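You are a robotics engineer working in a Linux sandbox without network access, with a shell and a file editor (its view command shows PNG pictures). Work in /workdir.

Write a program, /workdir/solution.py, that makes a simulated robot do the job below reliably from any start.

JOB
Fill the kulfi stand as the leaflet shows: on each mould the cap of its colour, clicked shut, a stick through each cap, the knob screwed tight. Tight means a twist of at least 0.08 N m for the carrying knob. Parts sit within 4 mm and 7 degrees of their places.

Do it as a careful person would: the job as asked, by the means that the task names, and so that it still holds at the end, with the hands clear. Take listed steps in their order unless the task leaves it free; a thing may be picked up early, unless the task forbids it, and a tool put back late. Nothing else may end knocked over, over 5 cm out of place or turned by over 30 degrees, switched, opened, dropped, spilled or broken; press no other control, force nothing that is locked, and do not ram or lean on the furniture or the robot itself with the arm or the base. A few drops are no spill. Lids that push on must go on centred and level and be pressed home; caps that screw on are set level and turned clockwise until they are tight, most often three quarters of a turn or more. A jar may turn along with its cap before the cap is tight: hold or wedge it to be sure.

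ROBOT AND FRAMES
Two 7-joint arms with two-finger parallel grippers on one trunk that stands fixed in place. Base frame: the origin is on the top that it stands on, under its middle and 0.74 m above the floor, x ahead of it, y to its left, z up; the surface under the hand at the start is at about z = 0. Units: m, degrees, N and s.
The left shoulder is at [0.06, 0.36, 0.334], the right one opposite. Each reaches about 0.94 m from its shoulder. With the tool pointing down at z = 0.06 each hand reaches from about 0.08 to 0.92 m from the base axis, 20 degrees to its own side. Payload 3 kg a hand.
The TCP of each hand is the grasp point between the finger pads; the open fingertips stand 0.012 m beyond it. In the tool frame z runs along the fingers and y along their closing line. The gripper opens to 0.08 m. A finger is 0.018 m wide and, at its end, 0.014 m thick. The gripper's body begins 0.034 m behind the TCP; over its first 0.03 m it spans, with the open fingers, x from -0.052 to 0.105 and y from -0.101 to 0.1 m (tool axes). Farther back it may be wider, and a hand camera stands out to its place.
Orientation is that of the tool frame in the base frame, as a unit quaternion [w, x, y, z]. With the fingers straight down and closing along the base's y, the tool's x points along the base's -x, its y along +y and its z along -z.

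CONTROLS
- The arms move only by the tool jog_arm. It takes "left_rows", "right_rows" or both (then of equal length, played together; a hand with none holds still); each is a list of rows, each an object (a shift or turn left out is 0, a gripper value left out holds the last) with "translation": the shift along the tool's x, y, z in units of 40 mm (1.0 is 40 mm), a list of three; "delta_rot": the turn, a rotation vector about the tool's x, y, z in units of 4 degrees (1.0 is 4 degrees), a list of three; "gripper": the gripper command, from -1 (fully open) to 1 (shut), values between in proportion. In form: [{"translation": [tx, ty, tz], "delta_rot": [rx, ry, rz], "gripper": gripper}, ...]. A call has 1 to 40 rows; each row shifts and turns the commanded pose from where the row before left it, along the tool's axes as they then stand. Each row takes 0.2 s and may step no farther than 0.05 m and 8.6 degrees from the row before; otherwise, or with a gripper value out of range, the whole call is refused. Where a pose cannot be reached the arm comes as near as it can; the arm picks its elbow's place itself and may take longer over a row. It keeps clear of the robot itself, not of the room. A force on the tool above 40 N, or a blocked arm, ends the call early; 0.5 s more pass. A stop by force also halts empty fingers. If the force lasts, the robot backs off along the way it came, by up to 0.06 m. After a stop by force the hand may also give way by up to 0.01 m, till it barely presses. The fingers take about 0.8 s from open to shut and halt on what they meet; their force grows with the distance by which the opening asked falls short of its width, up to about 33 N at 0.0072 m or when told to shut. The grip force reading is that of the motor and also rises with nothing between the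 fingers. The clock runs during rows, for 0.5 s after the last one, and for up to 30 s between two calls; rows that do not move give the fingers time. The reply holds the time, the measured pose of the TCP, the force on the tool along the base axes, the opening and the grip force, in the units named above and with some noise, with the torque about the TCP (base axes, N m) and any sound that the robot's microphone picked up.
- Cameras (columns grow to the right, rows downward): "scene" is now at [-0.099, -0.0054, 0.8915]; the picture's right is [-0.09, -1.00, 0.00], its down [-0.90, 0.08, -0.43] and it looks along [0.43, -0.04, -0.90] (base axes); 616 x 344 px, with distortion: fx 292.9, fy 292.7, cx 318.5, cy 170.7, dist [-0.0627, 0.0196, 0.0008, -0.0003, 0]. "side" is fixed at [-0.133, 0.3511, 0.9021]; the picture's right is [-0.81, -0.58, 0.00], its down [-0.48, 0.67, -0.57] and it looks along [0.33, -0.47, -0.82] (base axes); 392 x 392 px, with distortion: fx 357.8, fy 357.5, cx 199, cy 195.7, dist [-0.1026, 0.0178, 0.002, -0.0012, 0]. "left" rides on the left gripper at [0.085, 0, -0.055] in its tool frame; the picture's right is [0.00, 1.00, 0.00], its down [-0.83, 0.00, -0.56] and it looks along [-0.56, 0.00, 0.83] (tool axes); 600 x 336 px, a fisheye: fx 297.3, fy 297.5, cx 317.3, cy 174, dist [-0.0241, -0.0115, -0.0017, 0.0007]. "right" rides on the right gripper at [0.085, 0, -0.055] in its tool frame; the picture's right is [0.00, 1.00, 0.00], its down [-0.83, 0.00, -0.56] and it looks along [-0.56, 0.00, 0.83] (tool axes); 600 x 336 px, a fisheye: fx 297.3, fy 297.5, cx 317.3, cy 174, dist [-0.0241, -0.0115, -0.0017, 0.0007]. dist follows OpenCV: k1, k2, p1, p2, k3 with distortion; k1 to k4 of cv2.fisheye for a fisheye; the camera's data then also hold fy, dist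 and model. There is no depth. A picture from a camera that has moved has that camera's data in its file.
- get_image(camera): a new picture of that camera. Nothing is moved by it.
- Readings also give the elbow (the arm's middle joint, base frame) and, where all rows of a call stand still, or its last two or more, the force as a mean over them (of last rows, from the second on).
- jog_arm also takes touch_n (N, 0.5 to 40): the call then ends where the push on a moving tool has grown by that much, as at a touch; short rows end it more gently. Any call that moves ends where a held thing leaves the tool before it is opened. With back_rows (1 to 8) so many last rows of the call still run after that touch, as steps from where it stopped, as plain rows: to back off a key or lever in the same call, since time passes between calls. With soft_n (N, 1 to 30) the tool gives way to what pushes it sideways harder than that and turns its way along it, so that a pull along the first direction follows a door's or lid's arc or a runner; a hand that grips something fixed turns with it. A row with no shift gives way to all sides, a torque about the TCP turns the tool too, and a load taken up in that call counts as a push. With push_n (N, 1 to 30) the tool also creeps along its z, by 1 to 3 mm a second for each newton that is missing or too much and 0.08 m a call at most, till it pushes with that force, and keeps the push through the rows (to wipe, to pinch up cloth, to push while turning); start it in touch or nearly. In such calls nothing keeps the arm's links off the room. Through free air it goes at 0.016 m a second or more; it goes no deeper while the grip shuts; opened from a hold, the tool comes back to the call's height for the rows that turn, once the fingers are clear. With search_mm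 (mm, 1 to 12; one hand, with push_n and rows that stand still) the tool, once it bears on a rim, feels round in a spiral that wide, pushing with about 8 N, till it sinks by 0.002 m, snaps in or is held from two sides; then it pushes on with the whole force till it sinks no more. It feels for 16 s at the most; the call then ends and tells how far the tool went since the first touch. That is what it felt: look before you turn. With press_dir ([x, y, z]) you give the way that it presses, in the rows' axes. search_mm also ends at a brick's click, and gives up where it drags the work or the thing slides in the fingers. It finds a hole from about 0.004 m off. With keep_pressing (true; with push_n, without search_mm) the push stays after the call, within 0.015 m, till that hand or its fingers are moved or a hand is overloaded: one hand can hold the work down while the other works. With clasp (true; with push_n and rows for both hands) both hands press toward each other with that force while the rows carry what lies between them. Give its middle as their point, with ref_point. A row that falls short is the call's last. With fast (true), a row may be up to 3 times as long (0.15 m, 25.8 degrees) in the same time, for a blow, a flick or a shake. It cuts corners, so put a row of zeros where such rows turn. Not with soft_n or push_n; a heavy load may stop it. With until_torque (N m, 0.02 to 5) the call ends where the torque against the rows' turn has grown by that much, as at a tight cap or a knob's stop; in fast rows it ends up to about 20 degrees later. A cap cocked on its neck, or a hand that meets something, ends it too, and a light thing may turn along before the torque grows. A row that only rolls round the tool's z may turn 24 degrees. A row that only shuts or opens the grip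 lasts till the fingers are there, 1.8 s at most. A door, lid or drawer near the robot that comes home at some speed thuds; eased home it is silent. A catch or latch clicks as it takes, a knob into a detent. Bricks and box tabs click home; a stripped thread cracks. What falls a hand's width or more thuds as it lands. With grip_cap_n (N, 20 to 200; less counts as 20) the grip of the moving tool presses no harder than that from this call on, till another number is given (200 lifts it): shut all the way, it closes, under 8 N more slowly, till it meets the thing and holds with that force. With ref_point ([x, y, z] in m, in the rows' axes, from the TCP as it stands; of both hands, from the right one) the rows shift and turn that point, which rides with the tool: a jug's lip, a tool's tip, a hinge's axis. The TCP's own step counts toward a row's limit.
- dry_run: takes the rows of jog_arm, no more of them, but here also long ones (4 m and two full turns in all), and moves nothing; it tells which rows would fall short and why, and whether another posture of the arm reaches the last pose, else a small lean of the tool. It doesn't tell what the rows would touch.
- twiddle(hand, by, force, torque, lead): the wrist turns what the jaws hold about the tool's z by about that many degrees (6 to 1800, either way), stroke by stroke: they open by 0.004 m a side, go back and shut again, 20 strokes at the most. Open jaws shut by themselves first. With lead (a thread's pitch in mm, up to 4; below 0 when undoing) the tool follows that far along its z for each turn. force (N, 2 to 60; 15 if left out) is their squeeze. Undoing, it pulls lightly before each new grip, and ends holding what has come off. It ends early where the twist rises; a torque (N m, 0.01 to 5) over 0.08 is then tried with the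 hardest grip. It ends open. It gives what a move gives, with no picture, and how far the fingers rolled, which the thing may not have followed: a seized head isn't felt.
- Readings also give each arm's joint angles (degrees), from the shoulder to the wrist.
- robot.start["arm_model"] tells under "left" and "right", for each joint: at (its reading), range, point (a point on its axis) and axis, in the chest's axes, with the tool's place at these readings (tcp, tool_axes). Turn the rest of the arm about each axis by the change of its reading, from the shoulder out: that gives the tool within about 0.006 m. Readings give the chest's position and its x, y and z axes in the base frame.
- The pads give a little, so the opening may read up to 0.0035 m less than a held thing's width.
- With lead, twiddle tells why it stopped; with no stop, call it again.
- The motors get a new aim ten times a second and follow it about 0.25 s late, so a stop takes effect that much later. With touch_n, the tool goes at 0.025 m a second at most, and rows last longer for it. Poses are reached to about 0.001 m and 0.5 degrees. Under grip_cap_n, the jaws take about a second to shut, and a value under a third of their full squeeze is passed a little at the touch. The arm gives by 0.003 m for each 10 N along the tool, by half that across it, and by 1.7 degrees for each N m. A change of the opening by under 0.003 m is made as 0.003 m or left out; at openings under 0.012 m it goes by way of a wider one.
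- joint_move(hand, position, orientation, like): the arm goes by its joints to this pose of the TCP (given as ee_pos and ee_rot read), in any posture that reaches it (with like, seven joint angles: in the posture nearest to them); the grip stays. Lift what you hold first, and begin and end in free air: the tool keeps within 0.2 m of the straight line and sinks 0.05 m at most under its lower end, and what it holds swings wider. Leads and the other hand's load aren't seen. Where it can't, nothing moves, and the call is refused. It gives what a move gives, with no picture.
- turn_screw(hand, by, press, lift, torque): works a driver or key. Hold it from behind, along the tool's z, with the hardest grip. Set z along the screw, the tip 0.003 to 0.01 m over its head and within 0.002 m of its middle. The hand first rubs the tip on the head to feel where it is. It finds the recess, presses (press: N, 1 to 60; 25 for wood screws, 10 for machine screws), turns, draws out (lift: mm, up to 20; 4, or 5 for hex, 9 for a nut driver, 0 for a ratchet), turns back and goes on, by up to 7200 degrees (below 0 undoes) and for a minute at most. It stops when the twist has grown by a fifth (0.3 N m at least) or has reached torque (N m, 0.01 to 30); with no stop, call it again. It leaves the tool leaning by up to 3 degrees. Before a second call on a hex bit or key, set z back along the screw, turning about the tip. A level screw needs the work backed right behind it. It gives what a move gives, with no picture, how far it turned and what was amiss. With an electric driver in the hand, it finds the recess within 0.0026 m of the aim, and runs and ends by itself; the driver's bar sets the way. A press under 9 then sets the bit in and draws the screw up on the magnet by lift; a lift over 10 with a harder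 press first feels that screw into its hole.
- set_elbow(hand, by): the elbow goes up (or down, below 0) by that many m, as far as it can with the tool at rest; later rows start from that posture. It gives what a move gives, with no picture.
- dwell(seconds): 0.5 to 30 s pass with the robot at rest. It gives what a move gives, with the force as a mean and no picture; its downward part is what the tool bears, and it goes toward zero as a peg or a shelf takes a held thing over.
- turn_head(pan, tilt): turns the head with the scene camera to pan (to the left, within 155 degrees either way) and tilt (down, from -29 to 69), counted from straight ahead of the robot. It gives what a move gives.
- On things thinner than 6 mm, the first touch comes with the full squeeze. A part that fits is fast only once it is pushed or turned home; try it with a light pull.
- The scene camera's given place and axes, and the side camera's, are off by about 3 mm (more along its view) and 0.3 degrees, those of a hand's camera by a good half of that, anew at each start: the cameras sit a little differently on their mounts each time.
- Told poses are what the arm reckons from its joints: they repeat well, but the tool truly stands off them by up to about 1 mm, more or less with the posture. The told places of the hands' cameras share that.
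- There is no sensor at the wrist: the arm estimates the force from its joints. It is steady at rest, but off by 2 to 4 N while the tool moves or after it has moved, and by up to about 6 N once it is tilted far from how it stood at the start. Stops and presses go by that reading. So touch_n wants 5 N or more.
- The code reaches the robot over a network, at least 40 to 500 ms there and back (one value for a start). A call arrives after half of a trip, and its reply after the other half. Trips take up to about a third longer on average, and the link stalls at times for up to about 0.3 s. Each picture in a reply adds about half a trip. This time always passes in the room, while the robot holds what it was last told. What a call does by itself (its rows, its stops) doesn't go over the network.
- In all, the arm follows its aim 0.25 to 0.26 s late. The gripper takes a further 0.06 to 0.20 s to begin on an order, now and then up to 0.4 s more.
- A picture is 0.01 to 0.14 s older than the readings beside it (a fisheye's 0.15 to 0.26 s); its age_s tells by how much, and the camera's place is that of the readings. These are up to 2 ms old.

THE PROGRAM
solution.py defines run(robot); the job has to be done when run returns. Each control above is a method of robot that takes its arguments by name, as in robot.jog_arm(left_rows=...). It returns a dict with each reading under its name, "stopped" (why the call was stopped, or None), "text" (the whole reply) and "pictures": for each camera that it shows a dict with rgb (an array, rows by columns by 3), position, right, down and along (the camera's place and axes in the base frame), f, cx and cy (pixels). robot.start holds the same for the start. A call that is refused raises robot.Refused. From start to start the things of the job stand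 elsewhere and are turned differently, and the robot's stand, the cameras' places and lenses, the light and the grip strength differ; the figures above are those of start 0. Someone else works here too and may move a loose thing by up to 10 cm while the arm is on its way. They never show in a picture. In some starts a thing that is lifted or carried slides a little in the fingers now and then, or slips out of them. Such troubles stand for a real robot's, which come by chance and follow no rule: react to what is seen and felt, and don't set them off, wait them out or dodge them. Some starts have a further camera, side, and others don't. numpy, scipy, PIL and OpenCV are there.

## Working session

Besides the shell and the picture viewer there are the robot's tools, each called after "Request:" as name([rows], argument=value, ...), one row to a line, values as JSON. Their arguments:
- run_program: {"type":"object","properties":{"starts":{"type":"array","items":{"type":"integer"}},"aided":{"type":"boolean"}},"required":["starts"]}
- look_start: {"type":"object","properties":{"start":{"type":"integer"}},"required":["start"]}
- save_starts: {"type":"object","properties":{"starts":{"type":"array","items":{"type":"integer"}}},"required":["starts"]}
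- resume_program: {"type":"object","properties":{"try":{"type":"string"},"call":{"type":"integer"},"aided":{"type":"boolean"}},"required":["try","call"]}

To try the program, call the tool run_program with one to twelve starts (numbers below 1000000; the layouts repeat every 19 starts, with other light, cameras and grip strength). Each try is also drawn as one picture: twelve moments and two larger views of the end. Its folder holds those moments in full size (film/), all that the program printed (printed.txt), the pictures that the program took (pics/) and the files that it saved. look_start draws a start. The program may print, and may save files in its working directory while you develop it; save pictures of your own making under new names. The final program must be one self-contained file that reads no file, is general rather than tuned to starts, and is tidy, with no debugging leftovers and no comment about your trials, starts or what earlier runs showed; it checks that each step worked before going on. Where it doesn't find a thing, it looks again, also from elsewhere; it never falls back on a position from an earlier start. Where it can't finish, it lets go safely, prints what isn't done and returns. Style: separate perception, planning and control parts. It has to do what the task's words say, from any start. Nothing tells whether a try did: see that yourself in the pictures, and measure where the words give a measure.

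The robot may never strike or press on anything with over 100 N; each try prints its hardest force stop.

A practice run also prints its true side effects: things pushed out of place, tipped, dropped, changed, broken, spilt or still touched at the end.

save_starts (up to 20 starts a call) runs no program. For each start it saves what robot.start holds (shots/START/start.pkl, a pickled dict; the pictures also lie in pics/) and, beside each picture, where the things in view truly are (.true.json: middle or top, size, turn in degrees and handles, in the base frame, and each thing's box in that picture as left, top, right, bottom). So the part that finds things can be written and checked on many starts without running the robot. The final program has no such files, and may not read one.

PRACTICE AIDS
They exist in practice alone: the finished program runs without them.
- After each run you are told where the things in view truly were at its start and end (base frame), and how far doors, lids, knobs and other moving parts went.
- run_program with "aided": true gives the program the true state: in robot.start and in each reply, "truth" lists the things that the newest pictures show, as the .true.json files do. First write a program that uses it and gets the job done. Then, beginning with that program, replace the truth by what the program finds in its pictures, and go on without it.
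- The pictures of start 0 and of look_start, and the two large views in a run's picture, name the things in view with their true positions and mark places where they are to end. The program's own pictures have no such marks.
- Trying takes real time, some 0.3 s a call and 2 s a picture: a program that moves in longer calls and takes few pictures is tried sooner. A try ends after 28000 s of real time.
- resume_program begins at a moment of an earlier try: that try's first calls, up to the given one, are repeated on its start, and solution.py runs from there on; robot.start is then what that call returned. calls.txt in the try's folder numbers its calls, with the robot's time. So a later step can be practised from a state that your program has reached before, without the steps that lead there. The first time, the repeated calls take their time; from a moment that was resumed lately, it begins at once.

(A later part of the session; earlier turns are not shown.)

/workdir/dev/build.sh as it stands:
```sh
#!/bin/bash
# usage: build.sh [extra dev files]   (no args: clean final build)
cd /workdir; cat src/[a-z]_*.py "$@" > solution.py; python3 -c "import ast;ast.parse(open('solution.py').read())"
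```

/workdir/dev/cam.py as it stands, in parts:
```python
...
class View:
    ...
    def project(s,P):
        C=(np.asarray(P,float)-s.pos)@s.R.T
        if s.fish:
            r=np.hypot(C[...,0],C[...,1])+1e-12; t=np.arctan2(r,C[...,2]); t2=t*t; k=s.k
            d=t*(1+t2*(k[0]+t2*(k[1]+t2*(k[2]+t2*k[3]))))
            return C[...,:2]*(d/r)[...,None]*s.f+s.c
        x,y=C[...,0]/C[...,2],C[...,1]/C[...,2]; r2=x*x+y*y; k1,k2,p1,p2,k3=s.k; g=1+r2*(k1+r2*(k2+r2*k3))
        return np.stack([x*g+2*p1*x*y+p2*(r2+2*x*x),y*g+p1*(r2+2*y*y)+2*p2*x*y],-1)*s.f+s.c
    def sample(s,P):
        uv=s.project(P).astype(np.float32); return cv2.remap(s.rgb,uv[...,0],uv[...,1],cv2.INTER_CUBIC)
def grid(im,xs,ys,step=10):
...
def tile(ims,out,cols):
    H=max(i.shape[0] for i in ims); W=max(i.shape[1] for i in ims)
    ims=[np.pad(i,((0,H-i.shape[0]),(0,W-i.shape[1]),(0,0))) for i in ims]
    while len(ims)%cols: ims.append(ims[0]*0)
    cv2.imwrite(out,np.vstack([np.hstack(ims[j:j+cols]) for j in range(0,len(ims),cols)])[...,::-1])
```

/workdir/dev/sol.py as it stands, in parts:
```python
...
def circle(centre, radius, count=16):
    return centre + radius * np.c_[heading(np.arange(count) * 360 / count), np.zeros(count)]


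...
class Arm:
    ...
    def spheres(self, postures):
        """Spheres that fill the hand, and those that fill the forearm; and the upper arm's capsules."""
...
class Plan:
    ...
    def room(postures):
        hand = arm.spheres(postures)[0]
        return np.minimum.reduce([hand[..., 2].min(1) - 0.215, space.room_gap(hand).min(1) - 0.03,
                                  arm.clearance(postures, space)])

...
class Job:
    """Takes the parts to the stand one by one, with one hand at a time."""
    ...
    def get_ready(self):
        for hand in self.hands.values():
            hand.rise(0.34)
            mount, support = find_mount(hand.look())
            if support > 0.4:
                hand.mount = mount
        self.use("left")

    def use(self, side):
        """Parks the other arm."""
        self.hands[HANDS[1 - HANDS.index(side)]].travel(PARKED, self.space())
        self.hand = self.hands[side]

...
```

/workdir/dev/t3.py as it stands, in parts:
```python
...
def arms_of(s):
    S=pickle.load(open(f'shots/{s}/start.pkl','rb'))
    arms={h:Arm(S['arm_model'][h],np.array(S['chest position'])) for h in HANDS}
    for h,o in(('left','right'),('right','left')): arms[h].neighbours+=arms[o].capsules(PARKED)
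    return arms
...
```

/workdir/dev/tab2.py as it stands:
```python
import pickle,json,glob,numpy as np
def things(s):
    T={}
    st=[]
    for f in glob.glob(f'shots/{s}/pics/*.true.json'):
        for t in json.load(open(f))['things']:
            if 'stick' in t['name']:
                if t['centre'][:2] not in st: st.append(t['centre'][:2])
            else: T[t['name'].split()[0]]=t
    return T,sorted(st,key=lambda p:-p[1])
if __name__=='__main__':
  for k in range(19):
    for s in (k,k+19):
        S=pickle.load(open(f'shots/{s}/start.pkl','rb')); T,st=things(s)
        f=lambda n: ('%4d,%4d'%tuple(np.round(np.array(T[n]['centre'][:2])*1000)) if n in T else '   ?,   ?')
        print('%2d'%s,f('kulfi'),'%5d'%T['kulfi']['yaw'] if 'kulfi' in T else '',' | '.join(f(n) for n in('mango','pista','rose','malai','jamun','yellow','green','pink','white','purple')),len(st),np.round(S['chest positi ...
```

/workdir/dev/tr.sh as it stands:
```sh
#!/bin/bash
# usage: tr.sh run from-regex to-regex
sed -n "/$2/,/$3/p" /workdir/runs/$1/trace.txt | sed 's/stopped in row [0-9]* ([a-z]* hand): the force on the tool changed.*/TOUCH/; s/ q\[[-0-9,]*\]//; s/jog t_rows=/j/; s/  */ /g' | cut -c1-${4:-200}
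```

View /workdir/dev/a.png

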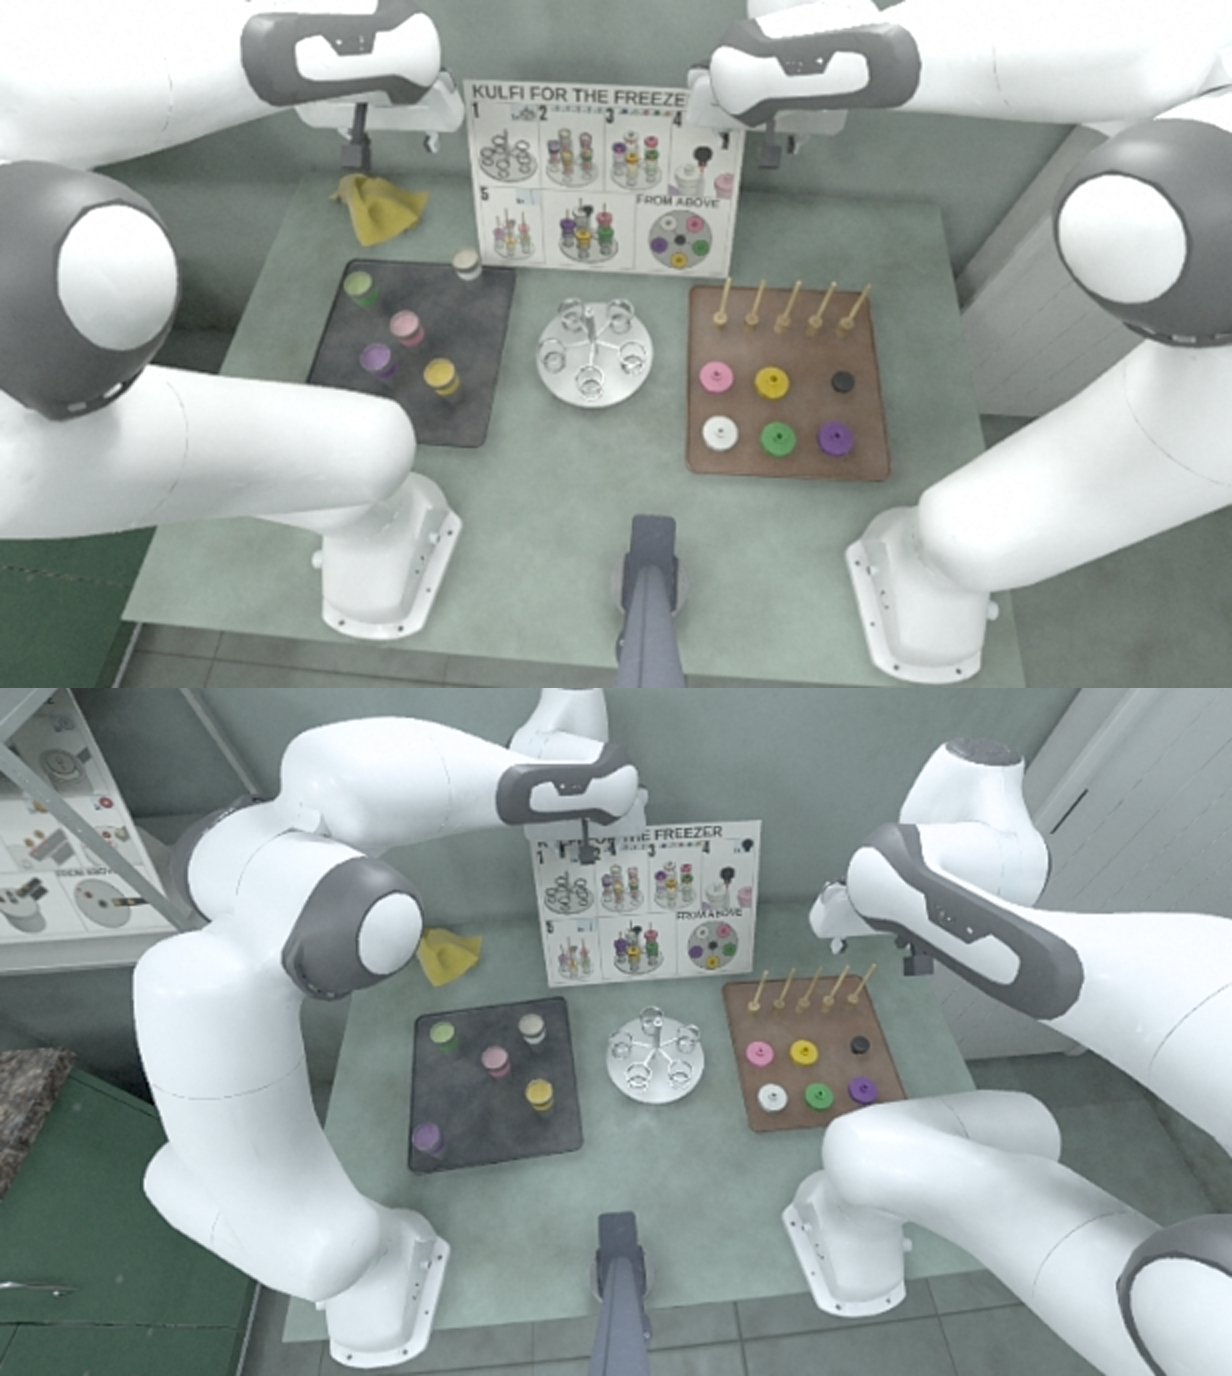

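```bash
cd /workdir; cat > dev/e9.py <<'E'

import pickle
def run(robot):
    job=Job(robot); job.get_ready(); job.use('right'); job.use('left'); P=[]
    for pan,tilt in ((0,62),(-45,45),(-85,50),(-45,10),(45,45),(85,50),(45,10),(180-26,50)):
        robot.turn_head(pan=pan,tilt=tilt); robot.dwell(seconds=0.5); P.append(robot.get_image(camera='scene')['pictures']['scene'])
    pickle.dump(P,open('room.pkl','wb'))
E
dev/build.sh dev/e9.py
```

```text
(no output)
```

Request:
run_program(starts=[10])

```text
start 10: the program ran to its end; ended at 39 s after 34 calls; force stops 0; side effects: none; picture: runs/022_start10/film.png
truly, at the start (base frame, m): kulfi stand middle [0.34, 0.108, 0.074], turned -16.0 degrees; mango mould middle [0.253, 0.315, 0.048], turned -90.0 degrees; bamboo stick middle [0.405, -0.086, 0.074], turned -89.0 degrees; pista mould middle [0.393, 0.475, 0.048], turned -90.0 degrees; bamboo stick middle [0.406, -0.136, 0.074], turned -89.0 degrees; rose mould middle [0.328, 0.385, 0.048], turned -90.0 degrees; bamboo stick middle [0.407, -0.186, 0.074], turned -89.0 degrees; malai mould middle [0.451, 0.319, 0.048], turned -77.0 degrees; bamboo stick middle [0.408, -0.236, 0.074], turned -89.0 degrees; jamun mould middle [0.271, 0.413, 0.048], turned 95.0 degrees; bamboo stick middle [0.409, -0.286, 0.074], turned -89.0 degrees; yellow mould cap middle [0.306, -0.168, 0.016], turned -89.0 degrees; green mould cap middle [0.217, -0.175, 0.016], turned -89.0 degrees; pink mould cap middle [0.31, -0.083, 0.016], turned -89.0 degrees; white mould cap middle [0.22, -0.09, 0.016], turned -89.0 degrees; purple mould cap middle [0.223, -0.259, 0.016], turned -89.0 degrees
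truly, at the end (base frame, m): kulfi stand middle [0.34, 0.108, 0.074], turned -16.0 degrees; mango mould middle [0.253, 0.315, 0.048], turned -90.0 degrees; bamboo stick middle [0.405, -0.086, 0.074], turned -89.0 degrees; pista mould middle [0.393, 0.475, 0.048], turned -90.0 degrees; bamboo stick middle [0.406, -0.136, 0.074], turned -89.0 degrees; rose mould middle [0.328, 0.385, 0.048], turned -90.0 degrees; bamboo stick middle [0.407, -0.186, 0.074], turned -89.0 degrees; malai mould middle [0.451, 0.319, 0.048], turned -77.0 degrees; bamboo stick middle [0.408, -0.236, 0.074], turned -89.0 degrees; jamun mould middle [0.271, 0.413, 0.048], turned 95.0 degrees; bamboo stick middle [0.409, -0.286, 0.074], turned -89.0 degrees; yellow mould cap middle [0.306, -0.168, 0.016], turned -89.0 degrees; green mould cap middle [0.217, -0.175, 0.016], turned -89.0 degrees; pink mould cap middle [0.31, -0.083, 0.016], turned -89.0 degrees; white mould cap middle [0.22, -0.09, 0.016], turned -89.0 degrees; purple mould cap middle [0.223, -0.259, 0.016], turned -89.0 degrees
```

```bash
cd /workdir; cat > dev/t24.py <<'E'
import pickle,numpy as np,cv2,sys
sys.path.insert(0,'dev')
from cam import View,tile
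P=pickle.load(open('runs/022_start10/room.pkl','rb'))
def box(v,im,x0,x1,y0,y1,z0,z1,c):
    C=np.array([[x,y,z] for x in(x0,x1) for y in(y0,y1) for z in(z0,z1)])
    for i in range(8):
        for j in range(i):
            if bin(i^j).count('1')==1:
                L=np.linspace(C[i],C[j],60); cam=(L-v.pos)@v.R.T; ok=(cam[:,2]>0.05)&(np.hypot(cam[:,0],cam[:,1])<1.5*cam[:,2])
                for q in v.project(L[ok])*Z: cv2.circle(im,(int(q[0]),int(q[1])),1,c,-1)
ims=[];Z=1.3
B=eval(sys.argv[1]) if len(sys.argv)>1 else []
for i in (1,2,3,4,5,6):
    v=View(P[i]); im=cv2.resize((255*(v.rgb/255.)**0.6).astype(np.uint8),None,fx=Z,fy=Z,interpolation=cv2.INTER_CUBIC)
    for b,c in zip(B,[(255,0,0),(0,0,255),(255,0,255),(0,200,0)]): box(v,im,*b,c)
    ims.append(im)
tile(ims,'dev/a.png',2)
E
python3 dev/t24.py "[(0.45,0.85,-1.2,-0.58,-0.74,1.0),(0.41,0.76,0.658,1.3,0.28,0.9)]"
```

```text
(no output)
```

View /workdir/dev/a.png

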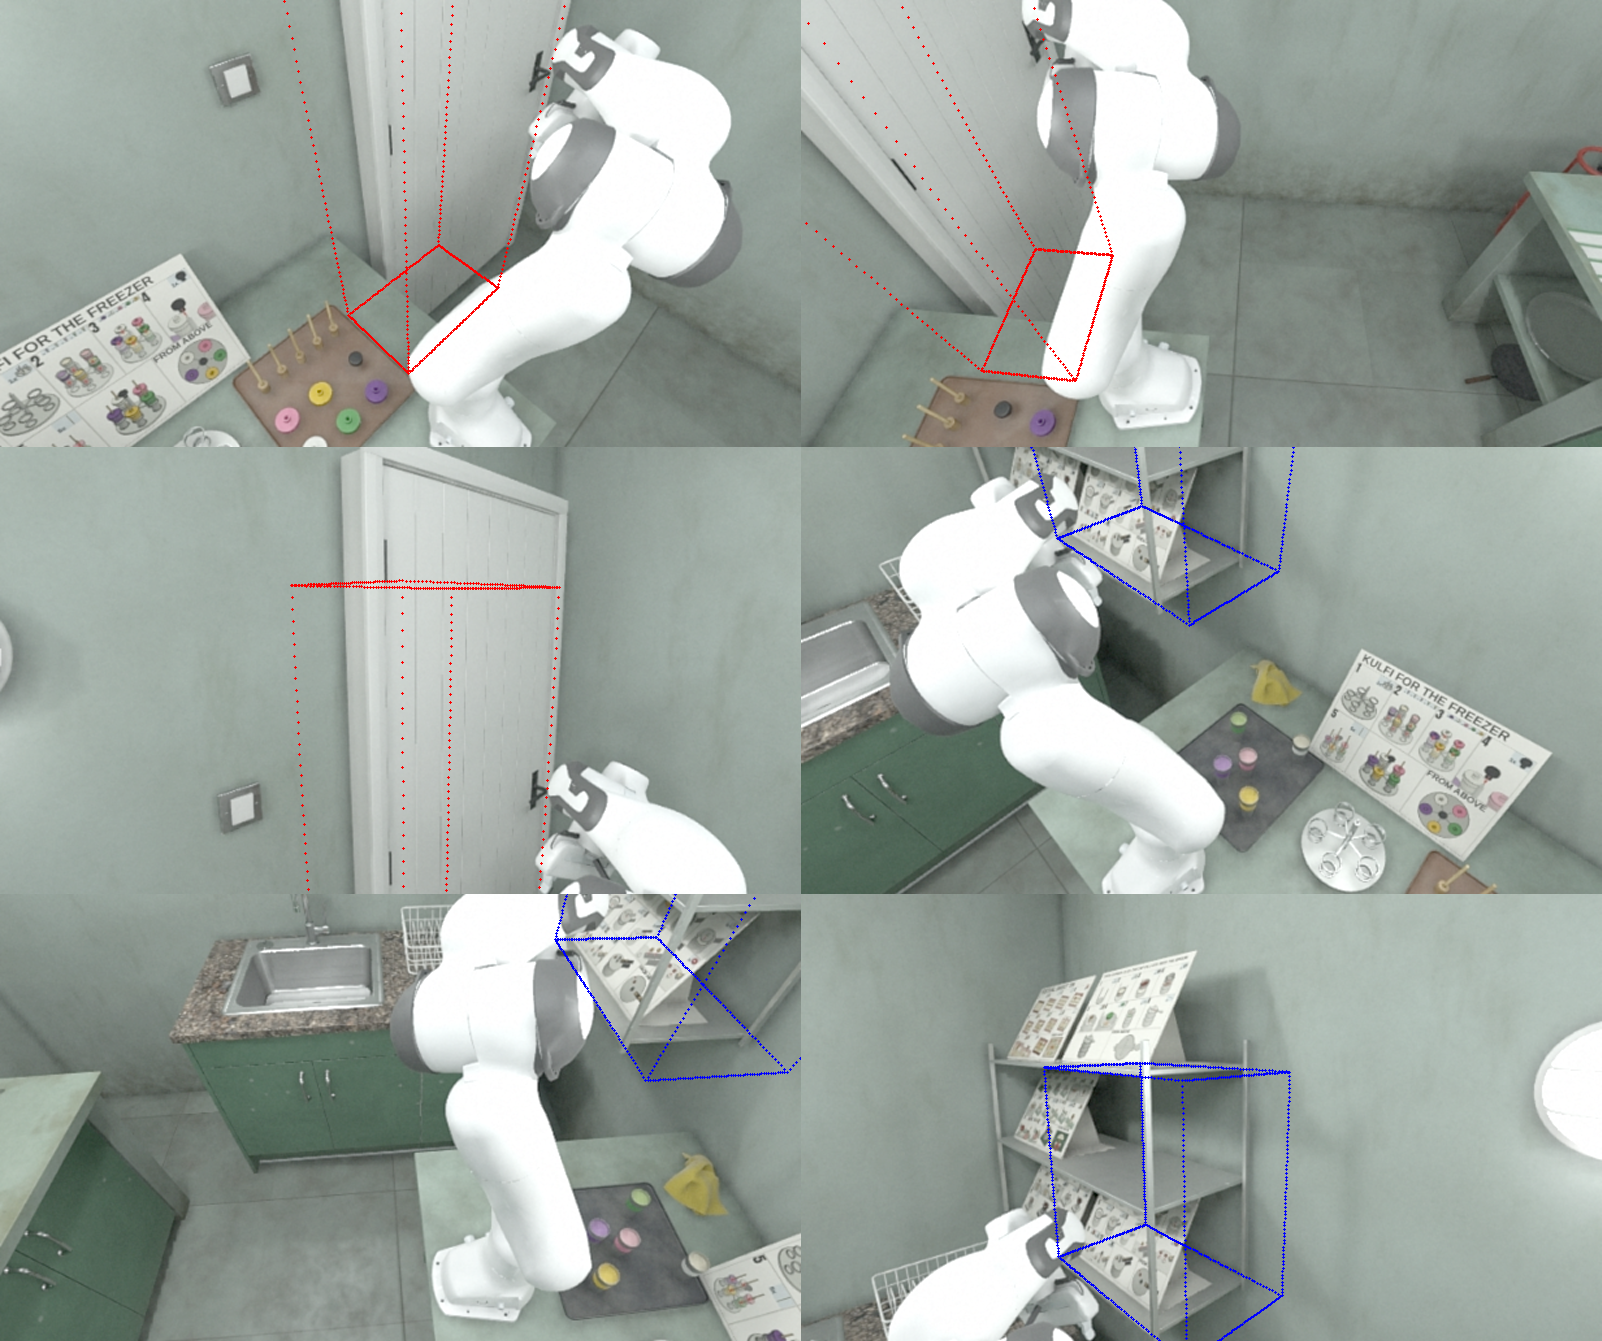

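```bash
cd /workdir; cat > dev/t25.py <<'E'
import pickle,numpy as np,cv2,sys
sys.path.insert(0,'dev')
from cam import View,tile,grid
P=pickle.load(open('runs/022_start10/room.pkl','rb'))
ims=[]
for i,z,x0,x1,y0,y1 in ((1,-0.74,1.0,0.3,-0.3,-1.5),(1,0.0,0.9,0.2,0.0,-1.0)):
    v=View(P[i]); xs=np.arange(x0,x1,-0.0015); ys=np.arange(y0,y1,-0.0015); Y,X=np.meshgrid(ys,xs)
    im=(255*(v.sample(np.stack([X,Y,0*X+z],-1))/255.)**0.8).astype(np.uint8); ims.append(grid(im,ys,xs,100))
tile(ims,'dev/a.png',2)
E
python3 dev/t25.py; cat > dev/t26.py <<'E'
from vt import *
from t3 import arms_of
for s,q in ((10,[22,-8,-49,112,2,89,-67]),(10,[22,-11,-47,114,3,86,-60]),(7,[15,-5,-34,109,1,69,-32]),(7,[13,-6,-36,109,0,70,-34])):
    a=arms_of(s)['right']; h,l,c=a.spheres(np.array([q],float)); print(s,'hand',h[0].round(2).tolist(),'\n  links',l[0].round(2).tolist())
E
python3 dev/t26.py; grep -n "^9[34] " runs/021_start10/calls.txt | cut -c1-400; python3 -c "
import pickle
for s in (7,10,2,0): print(s,pickle.load(open(f'shots/{s}/start.pkl','rb'))['text'][:0] if 0 else '')
"; cat shots/10/pics/*scene.true.json | head -c 600
```

```text
10 hand [[0.54, -0.64, 0.41], [0.44, -0.52, 0.47], [0.52, -0.56, 0.44], [0.42, -0.64, 0.44], [0.55, -0.66, 0.46], [0.45, -0.53, 0.51], [0.53, -0.57, 0.49], [0.43, -0.65, 0.49], [0.48, -0.57, 0.4]] 
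  links [[0.09, -0.41, 0.65], [0.27, -0.5, 0.64], [0.36, -0.54, 0.63], [0.44, -0.59, 0.62], [0.47, -0.53, 0.63], [0.42, -0.64, 0.61], [0.52, -0.62, 0.57]]
10 hand [[0.54, -0.63, 0.42], [0.45, -0.5, 0.47], [0.52, -0.55, 0.45], [0.42, -0.62, 0.44], [0.55, -0.64, 0.47], [0.45, -0.51, 0.52], [0.53, -0.56, 0.5], [0.43, -0.63, 0.49], [0.49, -0.56, 0.41]] 
  links [[0.08, -0.42, 0.65], [0.26, -0.5, 0.64], [0.35, -0.54, 0.63], [0.44, -0.58, 0.63], [0.46, -0.52, 0.64], [0.41, -0.63, 0.61], [0.51, -0.6, 0.58]]
7 hand [[0.6, -0.63, 0.48], [0.57, -0.46, 0.48], [0.62, -0.54, 0.48], [0.5, -0.56, 0.47], [0.6, -0.63, 0.53], [0.56, -0.46, 0.53], [0.61, -0.54, 0.53], [0.49, -0.57, 0.52], [0.59, -0.54, 0.44]] 
  links [[0.11, -0.39, 0.65], [0.3, -0.46, 0.65], [0.39, -0.49, 0.64], [0.48, -0.52, 0.64], [0.5, -0.46, 0.64], [0.46, -0.58, 0.63], [0.57, -0.55, 0.62]]
7 hand [[0.58, -0.67, 0.48], [0.55, -0.5, 0.48], [0.6, -0.58, 0.49], [0.48, -0.6, 0.47], [0.58, -0.67, 0.53], [0.54, -0.5, 0.53], [0.59, -0.58, 0.54], [0.47, -0.6, 0.52], [0.57, -0.58, 0.44]] 
  links [[0.1, -0.4, 0.66], [0.28, -0.48, 0.65], [0.37, -0.51, 0.64], [0.47, -0.55, 0.64], [0.49, -0.5, 0.65], [0.44, -0.61, 0.64], [0.55, -0.59, 0.62]]
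93:93 146.2 s joint_move
94:94 148.0 s joint_move
7 
10 
2 
0 
{"time_s": 0.0, "things": [{"name": "kulfi stand", "centre": [0.34, 0.108, 0.074], "size": [0.184, 0.184, 0.147], "yaw": -16.0, "tilt": 0, "foot_top_z": [0.0, 0.147], "box": [268, 149, 326, 205]}, {"name": "mango mould", "centre": [0.253, 0.315, 0.048], "size": [0.042, 0.042, 0.088], "yaw": -90.0, "tilt": 0, "foot_top_z": [0.004, 0.092], "box": [212, 179, 231, 202]}, {"name": "bamboo stick", "centre": [0.405, -0.086, 0.074], "size": [0.006, 0.006, 0.14], "yaw": -89.0, "tilt": 0, "foot_top_z": [0.004, 0.144], "box": [359, 138, 366, 159]}, {"name": "pista mould", "centre": [0.393, 0.475, 0.048],
```

View /workdir/dev/a.png

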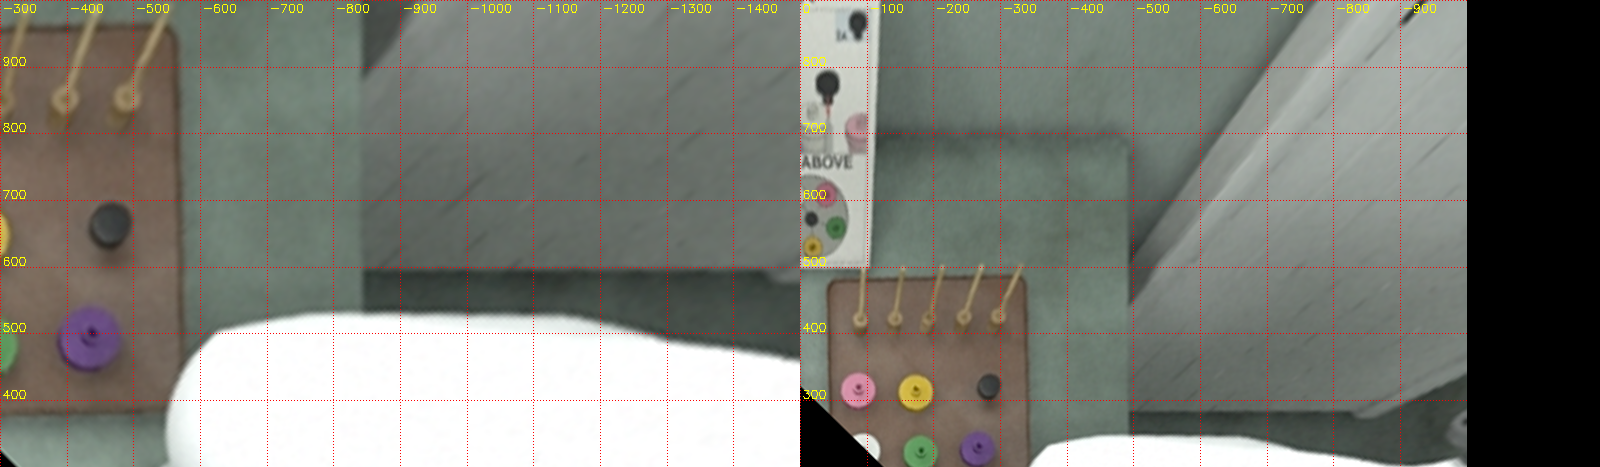

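```bash
cd /workdir; cat > dev/t27.py <<'E'
import pickle,numpy as np,cv2,sys,json,glob
sys.path.insert(0,'dev')
from cam import View,tile,grid
ims=[]
for s in range(19):
    S=pickle.load(open(f'shots/{s}/start.pkl','rb')); v=View(S['pictures']['scene'])
    xs=np.arange(0.82,-0.25,-0.004); ys=np.arange(0.8,-0.8,-0.004); Y,X=np.meshgrid(ys,xs)
    im=(255*(v.sample(np.stack([X,Y,0*X],-1))/255.)**0.7).astype(np.uint8)
    for x in (0.5,0.55,0.6,0.7,0.75): im[np.argmin(abs(xs-x)),::4]=(255,0,0)
    for y in (-0.7,-0.6,-0.5,0,0.5,0.6,0.7): im[::4,np.argmin(abs(ys-y))]=(0,0,255)
    cv2.putText(im,str(s),(5,20),0,0.7,(255,255,0),2); ims.append(im)
tile(ims,'dev/a.png',4)
E
python3 dev/t27.py
```

```text
(no output)
```

View /workdir/dev/a.png

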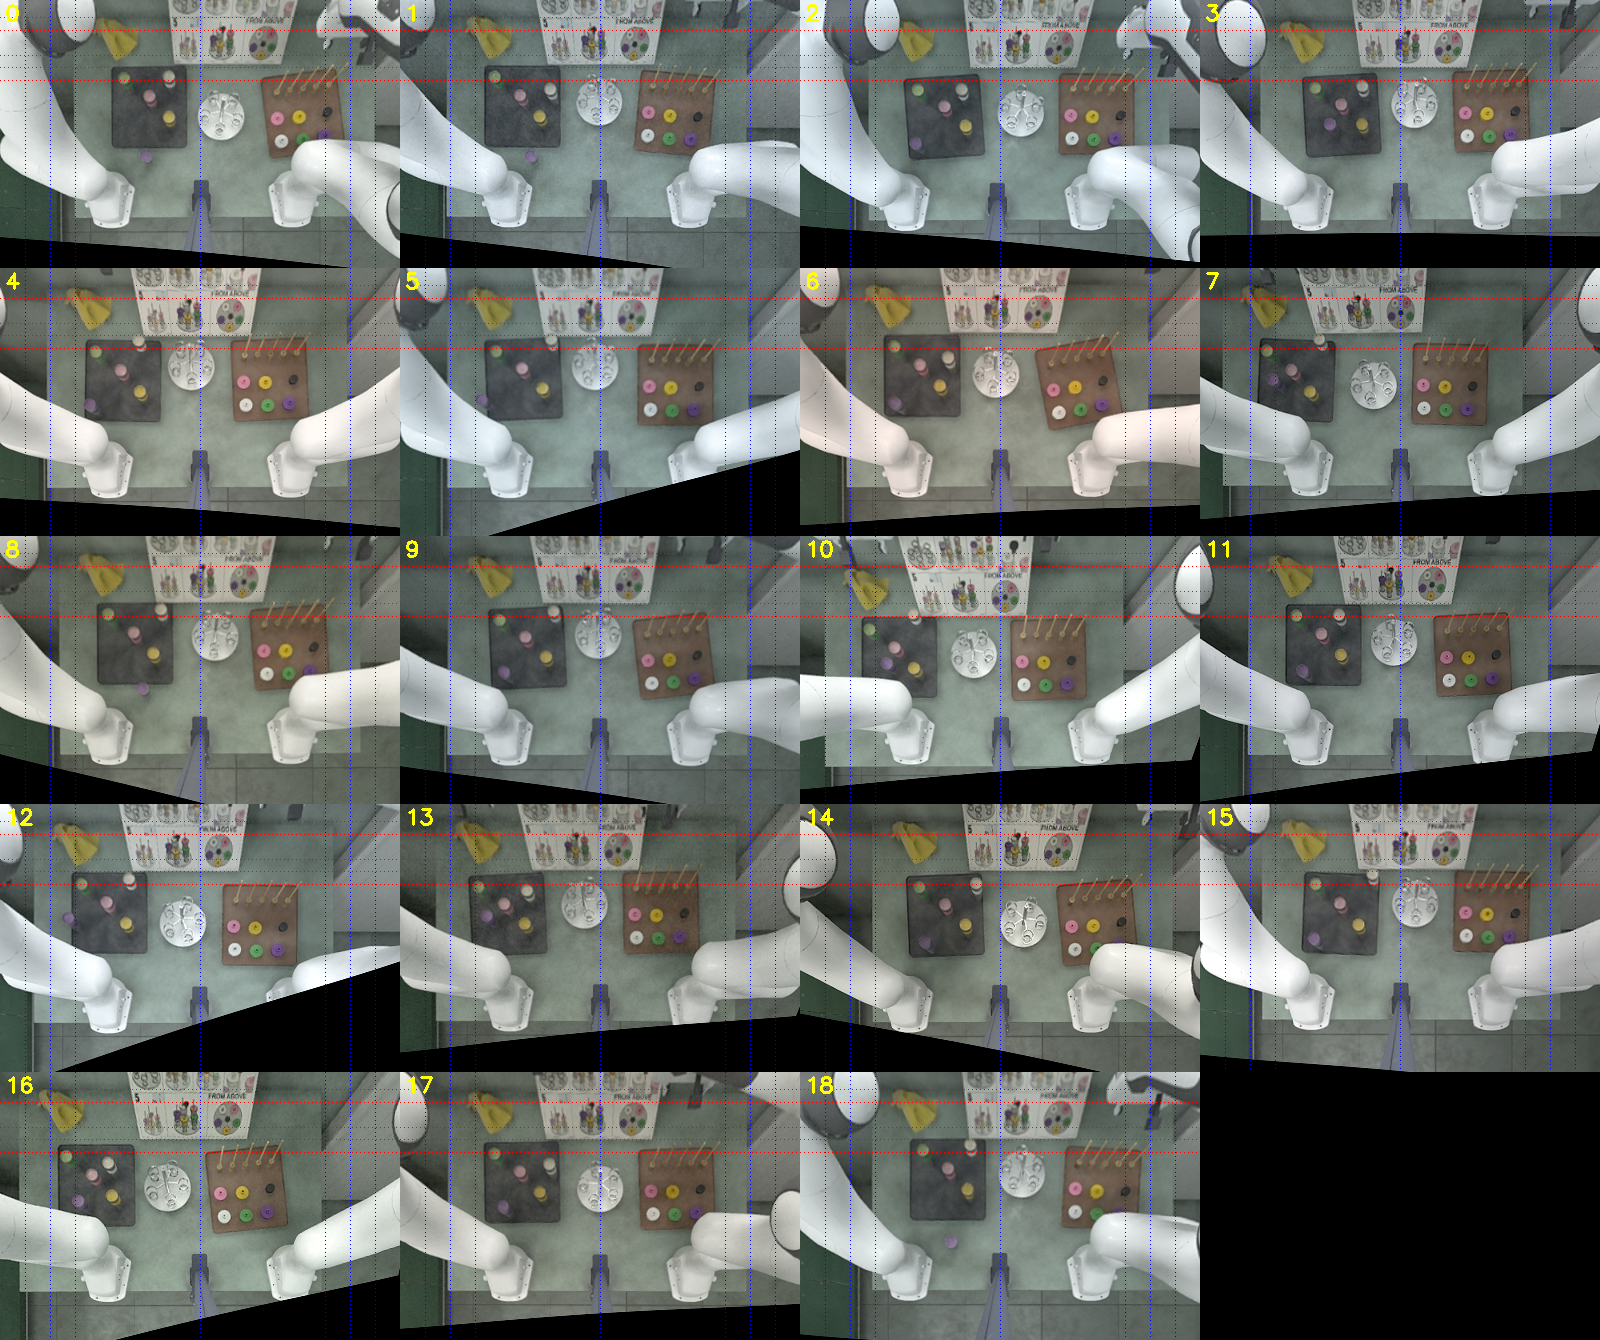

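```bash
cd /workdir; cat > dev/t28.py <<'E'
import pickle,numpy as np,cv2,sys
sys.path.insert(0,'dev')
from cam import View
P=pickle.load(open('runs/022_start10/room.pkl','rb'))
def ray(i,u,v):
    w=View(P[i]); K=np.array([[w.f[0],0,w.c[0]],[0,w.f[1],w.c[1]],[0,0,1]])
    x=cv2.undistortPoints(np.array([[[u/1.3,v/1.3]]]),K,w.k)[0,0]; return w.pos,np.r_[x,1]@w.R
def hit(i,u,v,ax,val):
    o,d=ray(i,u,v); return (o+d*(val-o[ax])/d[ax]).round(3)
b=hit(4,1243-801,567-447,0,0.68); print('rack back post foot',b); print('front post foot',hit(4,1158-801,612-447,1,b[1]),hit(5,1633-1000,1045-894,1,b[1]))
print('counter floor',hit(5,255,1170-894,2,-0.74),hit(5,410,1155-894,2,-0.74)); y=hit(5,255,1170-894,2,-0.74)[1]
print('counter top edge',hit(5,172,1035-894,1,y-0.03),'dish rack top',hit(5,402,908-894,1,y+0.3))
print('switch',hit(1,236,80,0,0.68)); print('door frame',hit(1,345,0,0,0.69),hit(1,362,0,0,0.575),hit(1,400,280,0,0.575),'handle',hit(1,535,80,0,0.55))
E
python3 dev/t28.py; dev/tr.sh 021_start8 "== pink-cap" "^380 " 210 | grep -v "fit track_held\|fit track_stand\|picture" | sed -n '12,36p'
```

```text
rack back post foot [0.68  0.727 0.299]
front post foot [0.37  0.727 0.305] [0.392 0.727 0.325]
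counter floor [-0.817  1.184 -0.74 ] [-0.074  1.207 -0.74 ]
counter top edge [-0.83   1.154  0.099] dish rack top [-0.071  1.484  0.318]
switch [ 0.68  -0.347  0.555]
door frame [ 0.69  -0.638  0.638] [ 0.575 -0.594  0.67 ] [ 0.575 -0.665 -0.289] handle [ 0.55  -1.308  0.272]
252 t349.0 l j6 [ 0.3471 -0.2515 0.1991] [119.8 -0.1] F[-3.3 0.1 -1.6] w0.0496 
253 t351.7 l j7 [ 0.4533 -0.1042 0.1987] [139.7 -0.1] F[-2.4 0.6 0. ] w0.0496 
 truth: pink mould cap [0.348, -0.251, 0.016] -> [0.454, -0.104, 0.196] tilt 0 yaw -66.0
 held cap by [-1.6 0. 1.9] turn 0.7 foot in tool [-1.2 0. 16.1]
256 t355.6 l j3 [ 0.455 -0.1043 0.1299] [139.6 -0.8] F[-0.9 0.1 1. ] w0.0496 
 truth: pink mould cap [0.454, -0.104, 0.196] -> [0.455, -0.104, 0.127] tilt 1 yaw -66.0
 held cap by [-0. -0. 0.] turn 0.0 foot in tool [-1.3 0. 16.2]
 fit locate n1 r6 support 0.54 foot [ 0.4536 -0.1023 0.012 ] moved [-0.1 -0.1 0. ] turn [0. 0. 0.]
259 t358.5 l j1 [ 0.4545 -0.1036 0.1301] [139.6 -0.8] F[-1.2 1.6 1.5] w0.0496 
260 t359.3 l j1 ouch_n=7.0 [ 0.4545 -0.1036 0.1248] [139.6 -0.8] F[-0.6 -0.6 1.6] w0.0496 
261 t361.5 l j8 ouch_n=7.0 [ 0.4544 -0.1036 0.1127] [139.6 -0.8] F[-2.3 1.3 2.8] w0.0496 
262 t363.4 l j7 ouch_n=7.0 [ 0.4546 -0.1037 0.1052] [139.6 -0.7] F[-3.6 1.3 4.3] w0.0496 
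263 t364.4 l j2 ouch_n=7.0 [ 0.4548 -0.1036 0.105 ] [139.7 -0.7] F[-3.6 1.7 10.1] w0.0496 
264 t365.3 l j1 [ 0.4549 -0.1023 0.124 ] [139.6 -1. ] F[ 1.5 1.2 -0.5] w0.0496 
265 t366.1 l j1 [ 0.4542 -0.1041 0.131 ] [139.6 -0.9] F[-0.1 1.6 -1.2] w0.0496 
 held cap by [-0.1 -0. 0.1] turn 0.0 foot in tool [-1.4 -0. 16.2]
268 t368.7 l j1 [ 0.4543 -0.104 0.1308] [139.6 -1.1] F[-0.1 1.6 -1.2] w0.0496 
 held cap by [-0. -0. -0.] turn 0.0 foot in tool [-1.4 -0. 16.2]
 fit locate n1 r6 support 0.52 foot [ 0.4533 -0.1023 0.012 ] moved [-0.3 0.1 0. ] turn [0. 0. 0.]
271 t371.5 l j1 [ 0.4542 -0.104 0.1308] [139.6 -1.1] F[ 0. 1.7 -1.2] w0.0496 
272 t372.3 l j1 ouch_n=7.0 [ 0.4542 -0.1041 0.1244] [139.6 -1.1] F[-0.7 0.3 -0.1] w0.0496 
273 t374.5 l j8 ouch_n=7.0 [ 0.4545 -0.1041 0.1131] [139.6 -1.1] F[-1.4 1. 0.4] w0.0496 
274 t375.9 l j7 ouch_n=7.0 [ 0.4547 -0.1044 0.1126] [139.8 -1.2] F[ 0. -0.9 0.4] w0.0496 ["TOUCH
275 t376.7 l j1 [ 0.4545 -0.1042 0.1301] [139.6 -1.2] F[-0.6 0.1 -1.1] w0.0496 
 truth: pink mould cap [0.455, -0.104, 0.128] -> [0.455, -0.104, 0.128] tilt 6 yaw -66.0
```

```bash
cd /workdir; sed -n '/== purple-cap/,/^666 /p' runs/021_start8/trace.txt | grep -v " joi \|picture.*survey\|survey:" | cut -c1-330 | tail -n +2 | head -16; echo ======; sed -n '/== purple-cap/,/^403 /p' runs/021_start2/trace.txt | grep -v " joi \|picture.*survey\|survey:" | sed 's/  */ /g' | cut -c1-260 | tail -n 32
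```

```text
626 t893.6 l jog t_rows=3 [ 0.4618 -0.0288  0.3109] [-147.8   -0.1] F[-0.5 -0.7 -1.8] w0.0234 q[33,3,12,118,-1,59,-103]  ['stops so far: 1,the hardest at 56 N']
628 t897.1 l jog t_rows=1 [ 0.3104 -0.3608  0.3097] [-120.1  -14. ] F[ 1.1 -1.  -0.8] w0.0678 q[33,51,58,70,-34,68,-35]  ['stops so far: 1,the hardest at 56 N']
629 t898.7 l jog t_rows=5 [ 0.2701 -0.4339  0.2209] [-120.   -13.9] F[ 1.6 -0.4  0.8] w0.0678 q[51,66,50,49,-38,68,-35]  ['stops so far: 1,the hardest at 56 N']
   picture 127 purple-cap sight<pick
      fit track_part n1 r10 support 0.57 foot [ 0.2694 -0.431   0.004 ] moved [-0.6  3.   0. ] turn [0. 0. 0.]
632 t901.9 l jog t_rows=6 [ 0.2691 -0.431   0.0663] [-119.9  -12.5] F[-0.5 -1.6  8.7] w0.0678 q[53,77,44,49,-40,57,-36]  ['stops so far: 1,the hardest at 56 N']
633 t902.9 l jog t_rows=1 [ 0.2699 -0.4315  0.0666] [-119.8  -12.8] F[-1.9 -2.5 16.4] w0.0678 q[52,78,47,49,-42,58,-35]  ['stops so far: 1,the hardest at 56 N']
!! the left hand fell short of its aim
634 t904.7 l jog t_rows=6 [ 0.2741 -0.4256  0.2075] [-120.1  -15.5] F[-0.6 -1.6 -1.7] w0.0678 q[47,65,51,56,-37,64,-35]  ['stops so far: 1,the hardest at 56 N']
635 t905.6 l jog t_rows=1 [ 0.2709 -0.4318  0.221 ] [-120.   -12.9] F[-0.1 -2.4 -0.1] w0.0678 q[51,66,50,48,-37,70,-35]  ['stops so far: 1,the hardest at 56 N']
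636 t907.3 l jog t_rows=5 [ 0.312  -0.3574  0.3104] [-119.9  -13. ] F[ 0.3 -0.6 -0.6] w0.0678 q[33,50,58,71,-34,69,-35]  ['stops so far: 1,the hardest at 56 N']
== purple-cap
664 t955.9 l jog t_rows=1 [ 0.3102 -0.3607  0.3099] [-134.8  -26.1] F[ 2.1 -3.1  0.4] w0.0678 q[51,38,21,74,13,60,-74]  ['stops so far: 1,the hardest at 56 N']
665 t957.4 l jog t_rows=5 [ 0.2704 -0.4338  0.2205] [-134.9  -26. ] F[ 0.  -1.5 -0.7] w0.0678 q[60,56,19,56,9,58,-69]  ['stops so far: 1,the hardest at 56 N']
   picture 134 purple-cap sight<pick
      fit track_part n1 r10 support 0.85 foot [ 0.2706 -0.4307  0.004 ] moved [0.6 3.3 0. ] turn [0. 0. 0.]
======
649 t1133.0 r jog t_rows=3 [ 0.4499 -0.3913 0.2196] [179.8 -0.1] F[ 0.6 1.6 -0.4] w0.0277 q[8,-17,-13,155,-6,42,-180] 
 picture 125 white-stick sight<pick
 fit track_part n2 r10 support 0.61 foot [ 0.4525 -0.3925 0.004 ] moved [ 2.5 -0.5 0. ] turn [0. 0. 0.]
652 t1135.3 r jog t_rows=2 [ 0.453 -0.3916 0.1753] [179.8 -0.1] F[0.7 0.3 0.9] w0.0277 q[9,-10,-14,157,-4,33,-182] 
 picture 126 white-stick sight<pick
 fit track_part n2 r10 support 0.54 foot [ 0.4525 -0.3924 0.004 ] moved [-0. 0.1 0. ] turn [0. 0. 0.]
655 t1139.0 r jog t_rows=2 ouch_n=7.0 [ 0.4526 -0.3923 0.1349] [179.8 -0.1] F[1.5 1.4 1.3] w0.0277 q[10,-3,-15,157,-1,25,-184] 
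656 t1140.2 r jog t_rows=1 [ 0.4526 -0.3923 0.1348] [179.8 -0.1] F[1.7 1.4 1.6] w0.0059 q[10,-3,-15,157,-1,25,-184] 
657 t1142.0 r jog t_rows=6 [ 0.4524 -0.3927 0.3164] [179.8 -0.1] F[ 1.7 1.7 -0.6] w0.0059 q[6,-26,-11,148,-5,59,-180] 
658 t1144.6 r jog t_rows=10 [ 0.4323 -0.0923 0.3164] [-179.8 -0.1] F[1.3 0.6 0.3] w0.0059 q[24,-14,11,137,3,58,-147] 
 picture 127 white-stick look_at_held<look_at_held
 fit track_held_stick n1 r8 support 0.65 foot [ 0.4323 -0.0924 0.1856] moved [-0. 0.1 -0. ] turn [ 0.1 -0. 0. ]
 held stick by [ 0. 0.2 -0.7] turn 0.0 foot in tool [ -0.7 0.1 130.1]
 fit track_stand n25 r10 support 0.41 foot [ 0.3685 -0.091 0. ] moved [0.5 1.6 0. ] turn [0. 0. 0.4]
661 t1147.4 r jog t_rows=2 [ 0.4326 -0.0905 0.2715] [-179.8 0.3] F[ 1.6 1.3 -0.3] w0.0059 q[24,-11,12,140,3,50,-146] 
 picture 128 white-stick look_at_held<look_at_held
 fit track_held_stick n1 r8 support 0.66 foot [ 0.4324 -0.0904 0.1414] moved [-0. -0.4 -0. ] turn [ 0.2 -0. 0. ]
 held stick by [-0. -0. -0.1] turn 0.0 foot in tool [ -0.5 -0.4 130. ]
 fit track_stand n25 r10 support 0.42 foot [ 0.3683 -0.0915 0. ] moved [-0.2 -0.5 0. ] turn [0. 0. 0.]
 fit locate n1 r6 support 0.49 foot [ 0.4323 -0.0911 0.09 ] moved [ 0. -0.1 0. ] turn [0. 0. 0.]
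664 t1150.1 r jog t_rows=1 [ 0.4325 -0.0918 0.2713] [-179.8 0.3] F[ 1.5 1.6 -0.2] w0.0059 q[24,-11,12,140,3,50,-146] 
665 t1151.5 r jog t_rows=1 ouch_n=7.0 [ 0.4323 -0.0918 0.2512] [-179.8 0.2] F[-0.3 1.3 0.1] w0.0059 q[24,-9,12,142,2,47,-146] 
666 t1153.5 r jog t_rows=7 ouch_n=7.0 [ 0.4326 -0.0917 0.2396] [-179.8 0.2] F[0.1 0.9 1.1] w0.0059 q[24,-8,12,142,2,45,-146] 
667 t1157.5 r jog t_rows=3 ouch_n=7.0 [ 0.432 -0.0913 0.1543] [-179.8 0.2] F[ 1.2 0.6 -0.1] w0.0059 q[24,3,12,145,-2,31,-143] 
668 t1159.8 r jog t_rows=8 ouch_n=7.0 [ 0.4325 -0.0907 0.1467] [-179.9 0.3] F[ 1.4 -0.8 0.4] w0.0059 q[24,4,12,145,-2,30,-143] ["stopped in row 8 (right hand): the force on the tool changed by as much as was asked; the commanded pose now lies on the row's line
669 t1161.0 r jog t_rows=1 [ 0.4325 -0.0907 0.1467] [-179.8 0.3] F[ 1.4 -0.5 0. ] w0.0279 q[24,4,12,145,-2,30,-143] 
670 t1162.2 r jog t_rows=3 [ 0.4317 -0.0911 0.22 ] [-179.8 0.3] F[0.1 0.6 0.2] w0.0279 q[24,-6,12,143,2,42,-145] 
 picture 129 white-stick confirm<take_step
 fit track_stand n26 r10 support 0.41 foot [ 0.3681 -0.0917 0. ] moved [-0.2 -0.1 0. ] turn [ 0. 0. -0.1]
 fit locate n1 r6 support 0.40 foot [ 0.4314 -0.0913 0.016 ] moved [-0.7 -0.1 0. ] turn [0. 0. 0.]
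673 t1165.6 r jog t_rows=3 [ 0.4317 -0.0922 0.3096] [-179.8 0.3] F[ 0. -0.2 -1.1] w0.0279 q[24,-14,11,138,3,56,-147] 
real 1403 cpu 120
```

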